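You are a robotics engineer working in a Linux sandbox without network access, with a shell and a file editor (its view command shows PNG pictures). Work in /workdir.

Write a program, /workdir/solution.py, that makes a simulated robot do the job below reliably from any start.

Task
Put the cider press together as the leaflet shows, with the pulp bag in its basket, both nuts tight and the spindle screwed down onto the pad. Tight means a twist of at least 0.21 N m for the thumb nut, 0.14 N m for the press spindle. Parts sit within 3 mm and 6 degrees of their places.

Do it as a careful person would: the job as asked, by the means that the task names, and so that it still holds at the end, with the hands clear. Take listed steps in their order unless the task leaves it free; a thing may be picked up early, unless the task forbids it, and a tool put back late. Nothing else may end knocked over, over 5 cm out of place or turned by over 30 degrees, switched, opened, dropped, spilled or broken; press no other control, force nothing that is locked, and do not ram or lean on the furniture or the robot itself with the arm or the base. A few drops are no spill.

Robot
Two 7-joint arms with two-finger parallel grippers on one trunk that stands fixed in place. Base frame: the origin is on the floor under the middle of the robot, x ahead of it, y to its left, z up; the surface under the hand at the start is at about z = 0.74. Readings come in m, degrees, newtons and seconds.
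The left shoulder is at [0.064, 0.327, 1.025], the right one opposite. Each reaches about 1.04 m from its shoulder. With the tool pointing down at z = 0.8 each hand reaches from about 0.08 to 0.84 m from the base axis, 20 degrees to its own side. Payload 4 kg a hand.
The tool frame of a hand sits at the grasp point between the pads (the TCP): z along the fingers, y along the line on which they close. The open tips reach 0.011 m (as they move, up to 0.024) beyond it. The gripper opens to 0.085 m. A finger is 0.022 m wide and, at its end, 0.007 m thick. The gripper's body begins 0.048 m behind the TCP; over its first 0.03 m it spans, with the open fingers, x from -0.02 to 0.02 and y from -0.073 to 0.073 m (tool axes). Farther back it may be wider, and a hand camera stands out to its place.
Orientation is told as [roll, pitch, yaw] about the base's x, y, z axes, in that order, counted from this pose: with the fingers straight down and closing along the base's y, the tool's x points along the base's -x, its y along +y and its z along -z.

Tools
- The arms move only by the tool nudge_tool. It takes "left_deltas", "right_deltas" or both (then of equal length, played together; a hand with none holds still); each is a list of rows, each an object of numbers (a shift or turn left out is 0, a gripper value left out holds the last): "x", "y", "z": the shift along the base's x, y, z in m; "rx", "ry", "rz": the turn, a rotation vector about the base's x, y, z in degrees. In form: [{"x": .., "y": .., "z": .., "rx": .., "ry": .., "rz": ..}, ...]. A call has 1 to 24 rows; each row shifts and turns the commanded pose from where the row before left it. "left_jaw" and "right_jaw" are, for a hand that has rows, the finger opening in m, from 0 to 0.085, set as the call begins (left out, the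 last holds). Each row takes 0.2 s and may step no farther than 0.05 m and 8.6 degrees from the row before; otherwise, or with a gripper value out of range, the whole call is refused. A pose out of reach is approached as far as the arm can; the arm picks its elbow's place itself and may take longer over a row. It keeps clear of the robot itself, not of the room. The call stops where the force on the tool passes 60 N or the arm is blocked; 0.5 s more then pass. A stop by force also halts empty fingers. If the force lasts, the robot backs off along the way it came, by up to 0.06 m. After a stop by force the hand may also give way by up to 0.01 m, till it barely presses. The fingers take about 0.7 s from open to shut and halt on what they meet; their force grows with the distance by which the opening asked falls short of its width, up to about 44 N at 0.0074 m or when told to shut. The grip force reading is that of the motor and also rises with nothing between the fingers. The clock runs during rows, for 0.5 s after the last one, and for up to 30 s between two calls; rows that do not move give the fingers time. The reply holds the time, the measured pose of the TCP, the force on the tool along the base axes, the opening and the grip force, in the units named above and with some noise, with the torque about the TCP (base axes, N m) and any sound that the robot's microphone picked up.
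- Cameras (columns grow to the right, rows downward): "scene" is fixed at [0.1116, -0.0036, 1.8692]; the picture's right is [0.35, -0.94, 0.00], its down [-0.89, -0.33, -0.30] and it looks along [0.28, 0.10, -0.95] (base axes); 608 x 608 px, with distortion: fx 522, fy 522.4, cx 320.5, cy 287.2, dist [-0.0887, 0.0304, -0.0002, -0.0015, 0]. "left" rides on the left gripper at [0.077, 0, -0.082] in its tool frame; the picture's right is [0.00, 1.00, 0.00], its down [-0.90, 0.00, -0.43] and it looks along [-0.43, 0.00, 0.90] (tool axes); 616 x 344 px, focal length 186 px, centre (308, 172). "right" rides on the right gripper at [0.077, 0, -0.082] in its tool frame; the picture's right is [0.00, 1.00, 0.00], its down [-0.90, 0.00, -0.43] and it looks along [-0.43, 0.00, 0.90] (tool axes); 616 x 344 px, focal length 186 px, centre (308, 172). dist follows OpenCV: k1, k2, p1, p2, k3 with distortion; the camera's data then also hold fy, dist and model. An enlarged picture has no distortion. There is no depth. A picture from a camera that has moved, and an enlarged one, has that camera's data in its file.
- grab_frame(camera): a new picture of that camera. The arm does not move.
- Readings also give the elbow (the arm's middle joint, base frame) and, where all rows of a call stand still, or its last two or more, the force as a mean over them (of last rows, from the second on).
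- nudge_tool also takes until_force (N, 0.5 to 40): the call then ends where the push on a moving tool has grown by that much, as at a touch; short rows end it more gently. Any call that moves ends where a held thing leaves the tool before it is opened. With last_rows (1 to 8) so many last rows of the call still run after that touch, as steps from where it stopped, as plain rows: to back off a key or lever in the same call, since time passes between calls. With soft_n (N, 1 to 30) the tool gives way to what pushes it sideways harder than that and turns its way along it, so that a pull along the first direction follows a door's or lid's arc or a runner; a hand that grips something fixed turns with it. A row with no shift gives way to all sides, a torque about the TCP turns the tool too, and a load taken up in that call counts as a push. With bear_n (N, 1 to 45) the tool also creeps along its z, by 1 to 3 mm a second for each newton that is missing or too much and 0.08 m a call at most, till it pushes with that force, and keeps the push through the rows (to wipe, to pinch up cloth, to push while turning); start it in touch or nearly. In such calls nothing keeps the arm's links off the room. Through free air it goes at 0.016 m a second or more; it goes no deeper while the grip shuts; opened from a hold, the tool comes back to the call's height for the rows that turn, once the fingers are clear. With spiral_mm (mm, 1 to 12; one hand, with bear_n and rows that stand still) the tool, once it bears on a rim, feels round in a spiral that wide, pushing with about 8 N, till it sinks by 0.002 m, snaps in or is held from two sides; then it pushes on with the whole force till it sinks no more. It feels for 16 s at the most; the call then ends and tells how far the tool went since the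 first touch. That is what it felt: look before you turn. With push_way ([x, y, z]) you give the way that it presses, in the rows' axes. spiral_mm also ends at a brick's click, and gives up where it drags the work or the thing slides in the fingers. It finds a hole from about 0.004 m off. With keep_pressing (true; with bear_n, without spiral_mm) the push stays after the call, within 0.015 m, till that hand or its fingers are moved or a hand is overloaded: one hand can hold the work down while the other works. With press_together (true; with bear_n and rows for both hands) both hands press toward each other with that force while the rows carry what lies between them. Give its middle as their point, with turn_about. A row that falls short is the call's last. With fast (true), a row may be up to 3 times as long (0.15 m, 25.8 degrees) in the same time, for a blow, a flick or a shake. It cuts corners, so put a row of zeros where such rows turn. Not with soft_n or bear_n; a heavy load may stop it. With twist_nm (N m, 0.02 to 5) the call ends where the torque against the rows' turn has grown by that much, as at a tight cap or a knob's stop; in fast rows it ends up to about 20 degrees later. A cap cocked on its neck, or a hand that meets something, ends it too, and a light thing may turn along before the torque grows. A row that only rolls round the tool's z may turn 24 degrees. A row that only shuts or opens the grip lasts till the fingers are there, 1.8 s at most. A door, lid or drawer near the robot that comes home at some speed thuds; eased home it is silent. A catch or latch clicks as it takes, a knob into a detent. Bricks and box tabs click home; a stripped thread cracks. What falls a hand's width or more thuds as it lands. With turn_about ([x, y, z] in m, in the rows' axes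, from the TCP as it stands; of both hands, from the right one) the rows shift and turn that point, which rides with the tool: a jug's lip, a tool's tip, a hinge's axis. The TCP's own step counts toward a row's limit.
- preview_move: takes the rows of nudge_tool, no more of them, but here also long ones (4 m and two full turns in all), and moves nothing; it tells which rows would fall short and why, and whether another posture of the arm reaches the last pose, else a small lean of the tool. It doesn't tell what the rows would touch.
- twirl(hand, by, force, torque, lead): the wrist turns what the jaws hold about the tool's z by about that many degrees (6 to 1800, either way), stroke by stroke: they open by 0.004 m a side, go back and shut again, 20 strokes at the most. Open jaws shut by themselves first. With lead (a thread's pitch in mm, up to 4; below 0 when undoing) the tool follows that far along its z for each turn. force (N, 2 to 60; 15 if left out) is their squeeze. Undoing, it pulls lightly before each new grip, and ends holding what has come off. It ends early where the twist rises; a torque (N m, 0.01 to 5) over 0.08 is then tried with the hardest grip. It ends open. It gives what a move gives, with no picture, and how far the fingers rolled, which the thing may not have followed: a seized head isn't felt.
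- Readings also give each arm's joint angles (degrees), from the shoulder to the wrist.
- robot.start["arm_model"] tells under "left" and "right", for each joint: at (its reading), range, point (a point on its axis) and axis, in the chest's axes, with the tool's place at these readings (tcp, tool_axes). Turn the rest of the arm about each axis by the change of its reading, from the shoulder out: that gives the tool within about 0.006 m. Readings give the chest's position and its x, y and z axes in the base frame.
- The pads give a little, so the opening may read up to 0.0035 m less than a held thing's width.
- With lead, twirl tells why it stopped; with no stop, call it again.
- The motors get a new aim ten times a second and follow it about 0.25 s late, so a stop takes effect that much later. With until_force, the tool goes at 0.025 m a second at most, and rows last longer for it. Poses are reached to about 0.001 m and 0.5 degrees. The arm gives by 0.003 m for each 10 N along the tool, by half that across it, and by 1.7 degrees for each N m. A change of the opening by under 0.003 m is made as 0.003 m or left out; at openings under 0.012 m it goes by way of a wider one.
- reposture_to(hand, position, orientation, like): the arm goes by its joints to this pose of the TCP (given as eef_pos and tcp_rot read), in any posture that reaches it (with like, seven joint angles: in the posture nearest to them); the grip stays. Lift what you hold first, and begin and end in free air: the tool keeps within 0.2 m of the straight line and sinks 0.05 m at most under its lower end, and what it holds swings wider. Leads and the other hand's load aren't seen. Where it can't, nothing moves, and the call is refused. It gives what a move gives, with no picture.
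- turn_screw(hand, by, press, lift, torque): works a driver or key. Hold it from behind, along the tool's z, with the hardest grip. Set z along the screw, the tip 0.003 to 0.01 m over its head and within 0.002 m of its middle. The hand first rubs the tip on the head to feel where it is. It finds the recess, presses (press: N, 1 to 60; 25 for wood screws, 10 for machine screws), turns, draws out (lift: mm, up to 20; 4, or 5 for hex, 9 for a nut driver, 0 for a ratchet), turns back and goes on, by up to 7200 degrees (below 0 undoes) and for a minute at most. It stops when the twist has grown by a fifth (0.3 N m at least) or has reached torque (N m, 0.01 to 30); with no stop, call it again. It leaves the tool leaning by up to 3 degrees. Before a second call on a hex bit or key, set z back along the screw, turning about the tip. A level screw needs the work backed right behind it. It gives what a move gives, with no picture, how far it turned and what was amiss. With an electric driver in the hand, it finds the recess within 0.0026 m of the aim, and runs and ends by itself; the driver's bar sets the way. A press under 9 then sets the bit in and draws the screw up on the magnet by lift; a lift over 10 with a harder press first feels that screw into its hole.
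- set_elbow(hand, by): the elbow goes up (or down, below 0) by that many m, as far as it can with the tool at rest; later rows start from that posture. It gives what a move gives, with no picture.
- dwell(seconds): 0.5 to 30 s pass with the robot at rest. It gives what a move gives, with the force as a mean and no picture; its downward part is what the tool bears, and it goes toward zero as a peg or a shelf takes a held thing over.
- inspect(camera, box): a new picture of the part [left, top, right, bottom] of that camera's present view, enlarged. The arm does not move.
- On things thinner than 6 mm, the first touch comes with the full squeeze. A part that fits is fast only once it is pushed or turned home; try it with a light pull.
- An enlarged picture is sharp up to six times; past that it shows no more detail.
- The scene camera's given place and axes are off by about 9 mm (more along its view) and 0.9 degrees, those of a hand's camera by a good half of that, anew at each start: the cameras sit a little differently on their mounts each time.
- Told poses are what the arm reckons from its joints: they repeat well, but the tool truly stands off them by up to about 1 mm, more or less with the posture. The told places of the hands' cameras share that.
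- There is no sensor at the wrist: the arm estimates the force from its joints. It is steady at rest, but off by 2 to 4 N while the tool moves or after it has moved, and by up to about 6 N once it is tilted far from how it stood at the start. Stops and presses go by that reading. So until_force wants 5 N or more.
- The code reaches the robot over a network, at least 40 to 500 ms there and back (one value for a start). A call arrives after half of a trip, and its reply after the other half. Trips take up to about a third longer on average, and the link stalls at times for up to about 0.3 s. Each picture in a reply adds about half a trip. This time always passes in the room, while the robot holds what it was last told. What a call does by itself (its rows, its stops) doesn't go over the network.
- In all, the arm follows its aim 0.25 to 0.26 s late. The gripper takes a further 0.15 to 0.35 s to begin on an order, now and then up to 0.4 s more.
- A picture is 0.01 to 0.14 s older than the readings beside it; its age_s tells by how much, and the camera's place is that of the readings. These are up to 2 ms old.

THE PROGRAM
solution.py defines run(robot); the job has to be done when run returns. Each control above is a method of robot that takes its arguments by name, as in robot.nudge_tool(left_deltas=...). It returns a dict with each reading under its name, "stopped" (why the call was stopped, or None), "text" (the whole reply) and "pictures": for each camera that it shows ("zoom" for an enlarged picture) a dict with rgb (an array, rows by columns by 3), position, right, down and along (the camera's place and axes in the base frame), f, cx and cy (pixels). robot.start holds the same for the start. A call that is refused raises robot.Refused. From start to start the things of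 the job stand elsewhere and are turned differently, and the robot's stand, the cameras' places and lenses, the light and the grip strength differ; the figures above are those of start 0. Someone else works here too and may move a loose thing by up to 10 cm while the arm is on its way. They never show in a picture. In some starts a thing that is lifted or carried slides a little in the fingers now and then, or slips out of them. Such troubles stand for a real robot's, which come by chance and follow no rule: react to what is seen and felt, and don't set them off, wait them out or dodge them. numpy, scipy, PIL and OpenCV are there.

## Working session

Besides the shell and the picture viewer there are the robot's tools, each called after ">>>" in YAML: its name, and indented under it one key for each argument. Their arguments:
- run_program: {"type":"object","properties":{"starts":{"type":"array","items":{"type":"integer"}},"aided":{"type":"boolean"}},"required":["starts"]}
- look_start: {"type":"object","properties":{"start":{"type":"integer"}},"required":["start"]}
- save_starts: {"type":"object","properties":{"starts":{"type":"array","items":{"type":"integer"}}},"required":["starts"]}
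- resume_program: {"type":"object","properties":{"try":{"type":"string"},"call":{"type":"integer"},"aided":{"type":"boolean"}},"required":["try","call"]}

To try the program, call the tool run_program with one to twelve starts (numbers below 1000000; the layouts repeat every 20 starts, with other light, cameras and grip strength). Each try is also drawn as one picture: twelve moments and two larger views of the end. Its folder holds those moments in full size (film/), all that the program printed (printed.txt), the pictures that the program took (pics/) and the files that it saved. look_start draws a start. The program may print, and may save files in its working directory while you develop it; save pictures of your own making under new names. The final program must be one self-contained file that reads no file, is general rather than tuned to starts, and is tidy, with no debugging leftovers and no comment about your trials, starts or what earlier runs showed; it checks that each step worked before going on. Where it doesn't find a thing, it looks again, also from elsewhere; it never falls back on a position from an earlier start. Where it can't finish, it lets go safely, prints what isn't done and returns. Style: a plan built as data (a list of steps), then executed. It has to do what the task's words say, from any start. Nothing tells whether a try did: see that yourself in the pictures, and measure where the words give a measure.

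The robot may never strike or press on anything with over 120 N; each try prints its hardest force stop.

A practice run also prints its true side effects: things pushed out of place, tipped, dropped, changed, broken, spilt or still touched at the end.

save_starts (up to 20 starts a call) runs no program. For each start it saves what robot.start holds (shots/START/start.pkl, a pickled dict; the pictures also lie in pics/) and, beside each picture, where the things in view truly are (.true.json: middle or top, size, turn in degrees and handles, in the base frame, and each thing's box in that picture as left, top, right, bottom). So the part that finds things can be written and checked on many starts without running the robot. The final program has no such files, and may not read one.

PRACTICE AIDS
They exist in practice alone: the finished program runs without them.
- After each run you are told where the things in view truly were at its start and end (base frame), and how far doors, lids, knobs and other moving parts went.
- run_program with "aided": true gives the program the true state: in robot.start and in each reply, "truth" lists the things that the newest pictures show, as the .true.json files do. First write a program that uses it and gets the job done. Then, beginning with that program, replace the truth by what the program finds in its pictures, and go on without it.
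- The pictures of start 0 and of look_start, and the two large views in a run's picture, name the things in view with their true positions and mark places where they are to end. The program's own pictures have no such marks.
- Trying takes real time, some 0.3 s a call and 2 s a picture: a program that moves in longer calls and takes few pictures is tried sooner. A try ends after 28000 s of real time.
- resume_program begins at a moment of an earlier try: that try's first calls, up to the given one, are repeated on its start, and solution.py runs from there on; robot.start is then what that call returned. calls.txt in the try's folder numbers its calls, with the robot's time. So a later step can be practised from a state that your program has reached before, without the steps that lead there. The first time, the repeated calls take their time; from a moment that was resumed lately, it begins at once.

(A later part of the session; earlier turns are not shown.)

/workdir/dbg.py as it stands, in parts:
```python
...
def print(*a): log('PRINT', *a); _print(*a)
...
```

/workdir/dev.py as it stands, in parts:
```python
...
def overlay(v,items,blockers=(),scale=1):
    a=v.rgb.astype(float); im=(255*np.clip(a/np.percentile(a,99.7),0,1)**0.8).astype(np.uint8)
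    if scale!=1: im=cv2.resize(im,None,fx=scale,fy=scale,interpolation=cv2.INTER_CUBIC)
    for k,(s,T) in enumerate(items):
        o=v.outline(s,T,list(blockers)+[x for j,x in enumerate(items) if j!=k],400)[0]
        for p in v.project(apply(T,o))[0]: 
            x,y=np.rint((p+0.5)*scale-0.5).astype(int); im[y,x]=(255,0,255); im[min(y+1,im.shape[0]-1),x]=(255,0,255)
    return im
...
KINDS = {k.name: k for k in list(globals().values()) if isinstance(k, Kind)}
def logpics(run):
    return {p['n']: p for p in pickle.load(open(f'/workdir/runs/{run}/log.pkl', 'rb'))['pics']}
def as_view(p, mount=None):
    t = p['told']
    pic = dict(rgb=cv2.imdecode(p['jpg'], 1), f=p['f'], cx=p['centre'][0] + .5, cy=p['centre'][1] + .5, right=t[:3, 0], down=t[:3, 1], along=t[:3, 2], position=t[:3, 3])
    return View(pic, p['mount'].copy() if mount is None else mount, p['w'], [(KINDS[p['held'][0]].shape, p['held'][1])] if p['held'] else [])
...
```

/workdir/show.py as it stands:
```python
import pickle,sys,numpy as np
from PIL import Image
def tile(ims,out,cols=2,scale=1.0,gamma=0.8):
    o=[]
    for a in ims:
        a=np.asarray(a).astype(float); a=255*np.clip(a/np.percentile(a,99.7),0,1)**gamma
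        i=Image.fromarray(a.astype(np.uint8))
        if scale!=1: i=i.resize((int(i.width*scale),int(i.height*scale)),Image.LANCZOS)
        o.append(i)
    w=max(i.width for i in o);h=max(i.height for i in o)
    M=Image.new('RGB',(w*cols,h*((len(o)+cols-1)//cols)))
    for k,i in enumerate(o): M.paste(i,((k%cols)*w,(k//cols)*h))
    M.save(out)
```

View /workdir/tmp/o.png

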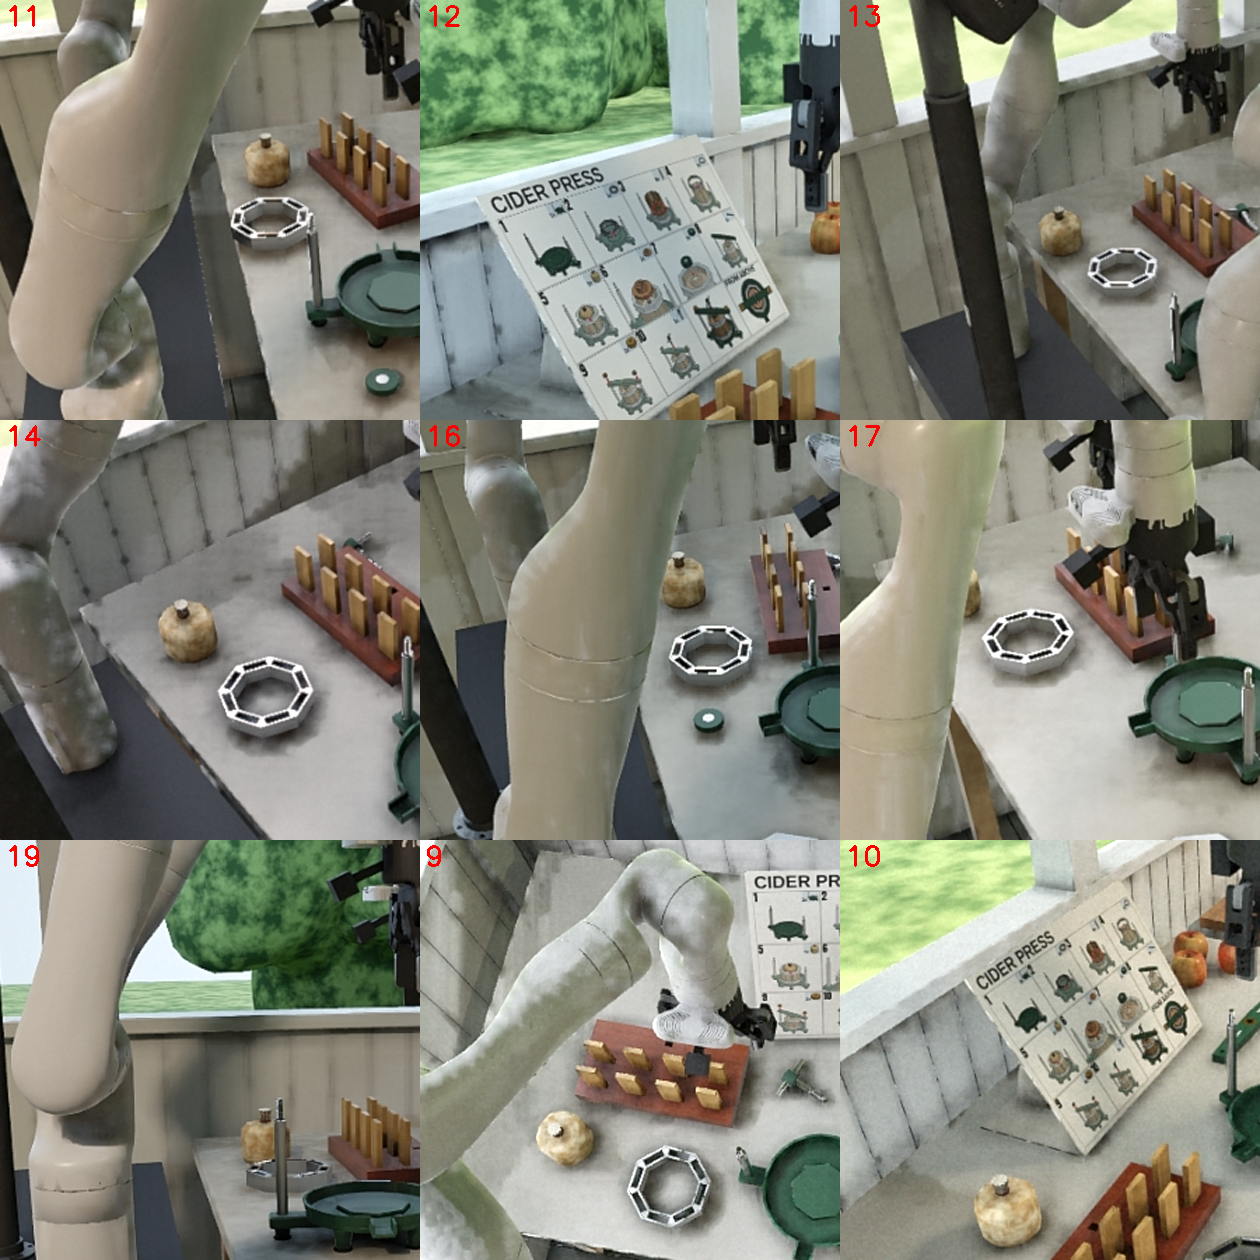

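```bash
cd /workdir && grep -h "FOUND \(leaflet\|apple\)" runs/023_start*/log.txt | cut -c7-90 | sed 's/  */ /g' | awk '/leaflet/{printf "\n%s", $0; next} {printf " |%s %s", $2, $3}'; echo; cat > tmp/a11.py <<'E'
from dev import *
P=logpics(sys.argv[1]); ns=list(P)
later=[p for p in P.values() if p['things']][0]
M={h:[p for p in P.values() if p['hand']==h][-1]['mount'] for h in ('left','right')}
sc=[n for n in ns[:20] if not P[n]['things'] and abs(P[n]['f']-262)<3]
print(sc)
ims=[overlay(as_view(P[n],M[P[n]['hand']].copy()),[(KINDS[k].shape,T) for k,T,h in later['things']]) for n in sc[:6]]
tile(ims,'tmp/o.png',2,1,1)
E
./py tmp/a11.py 023_start2
```

```text
[5, 7, 9, 25, 27, 29]
```

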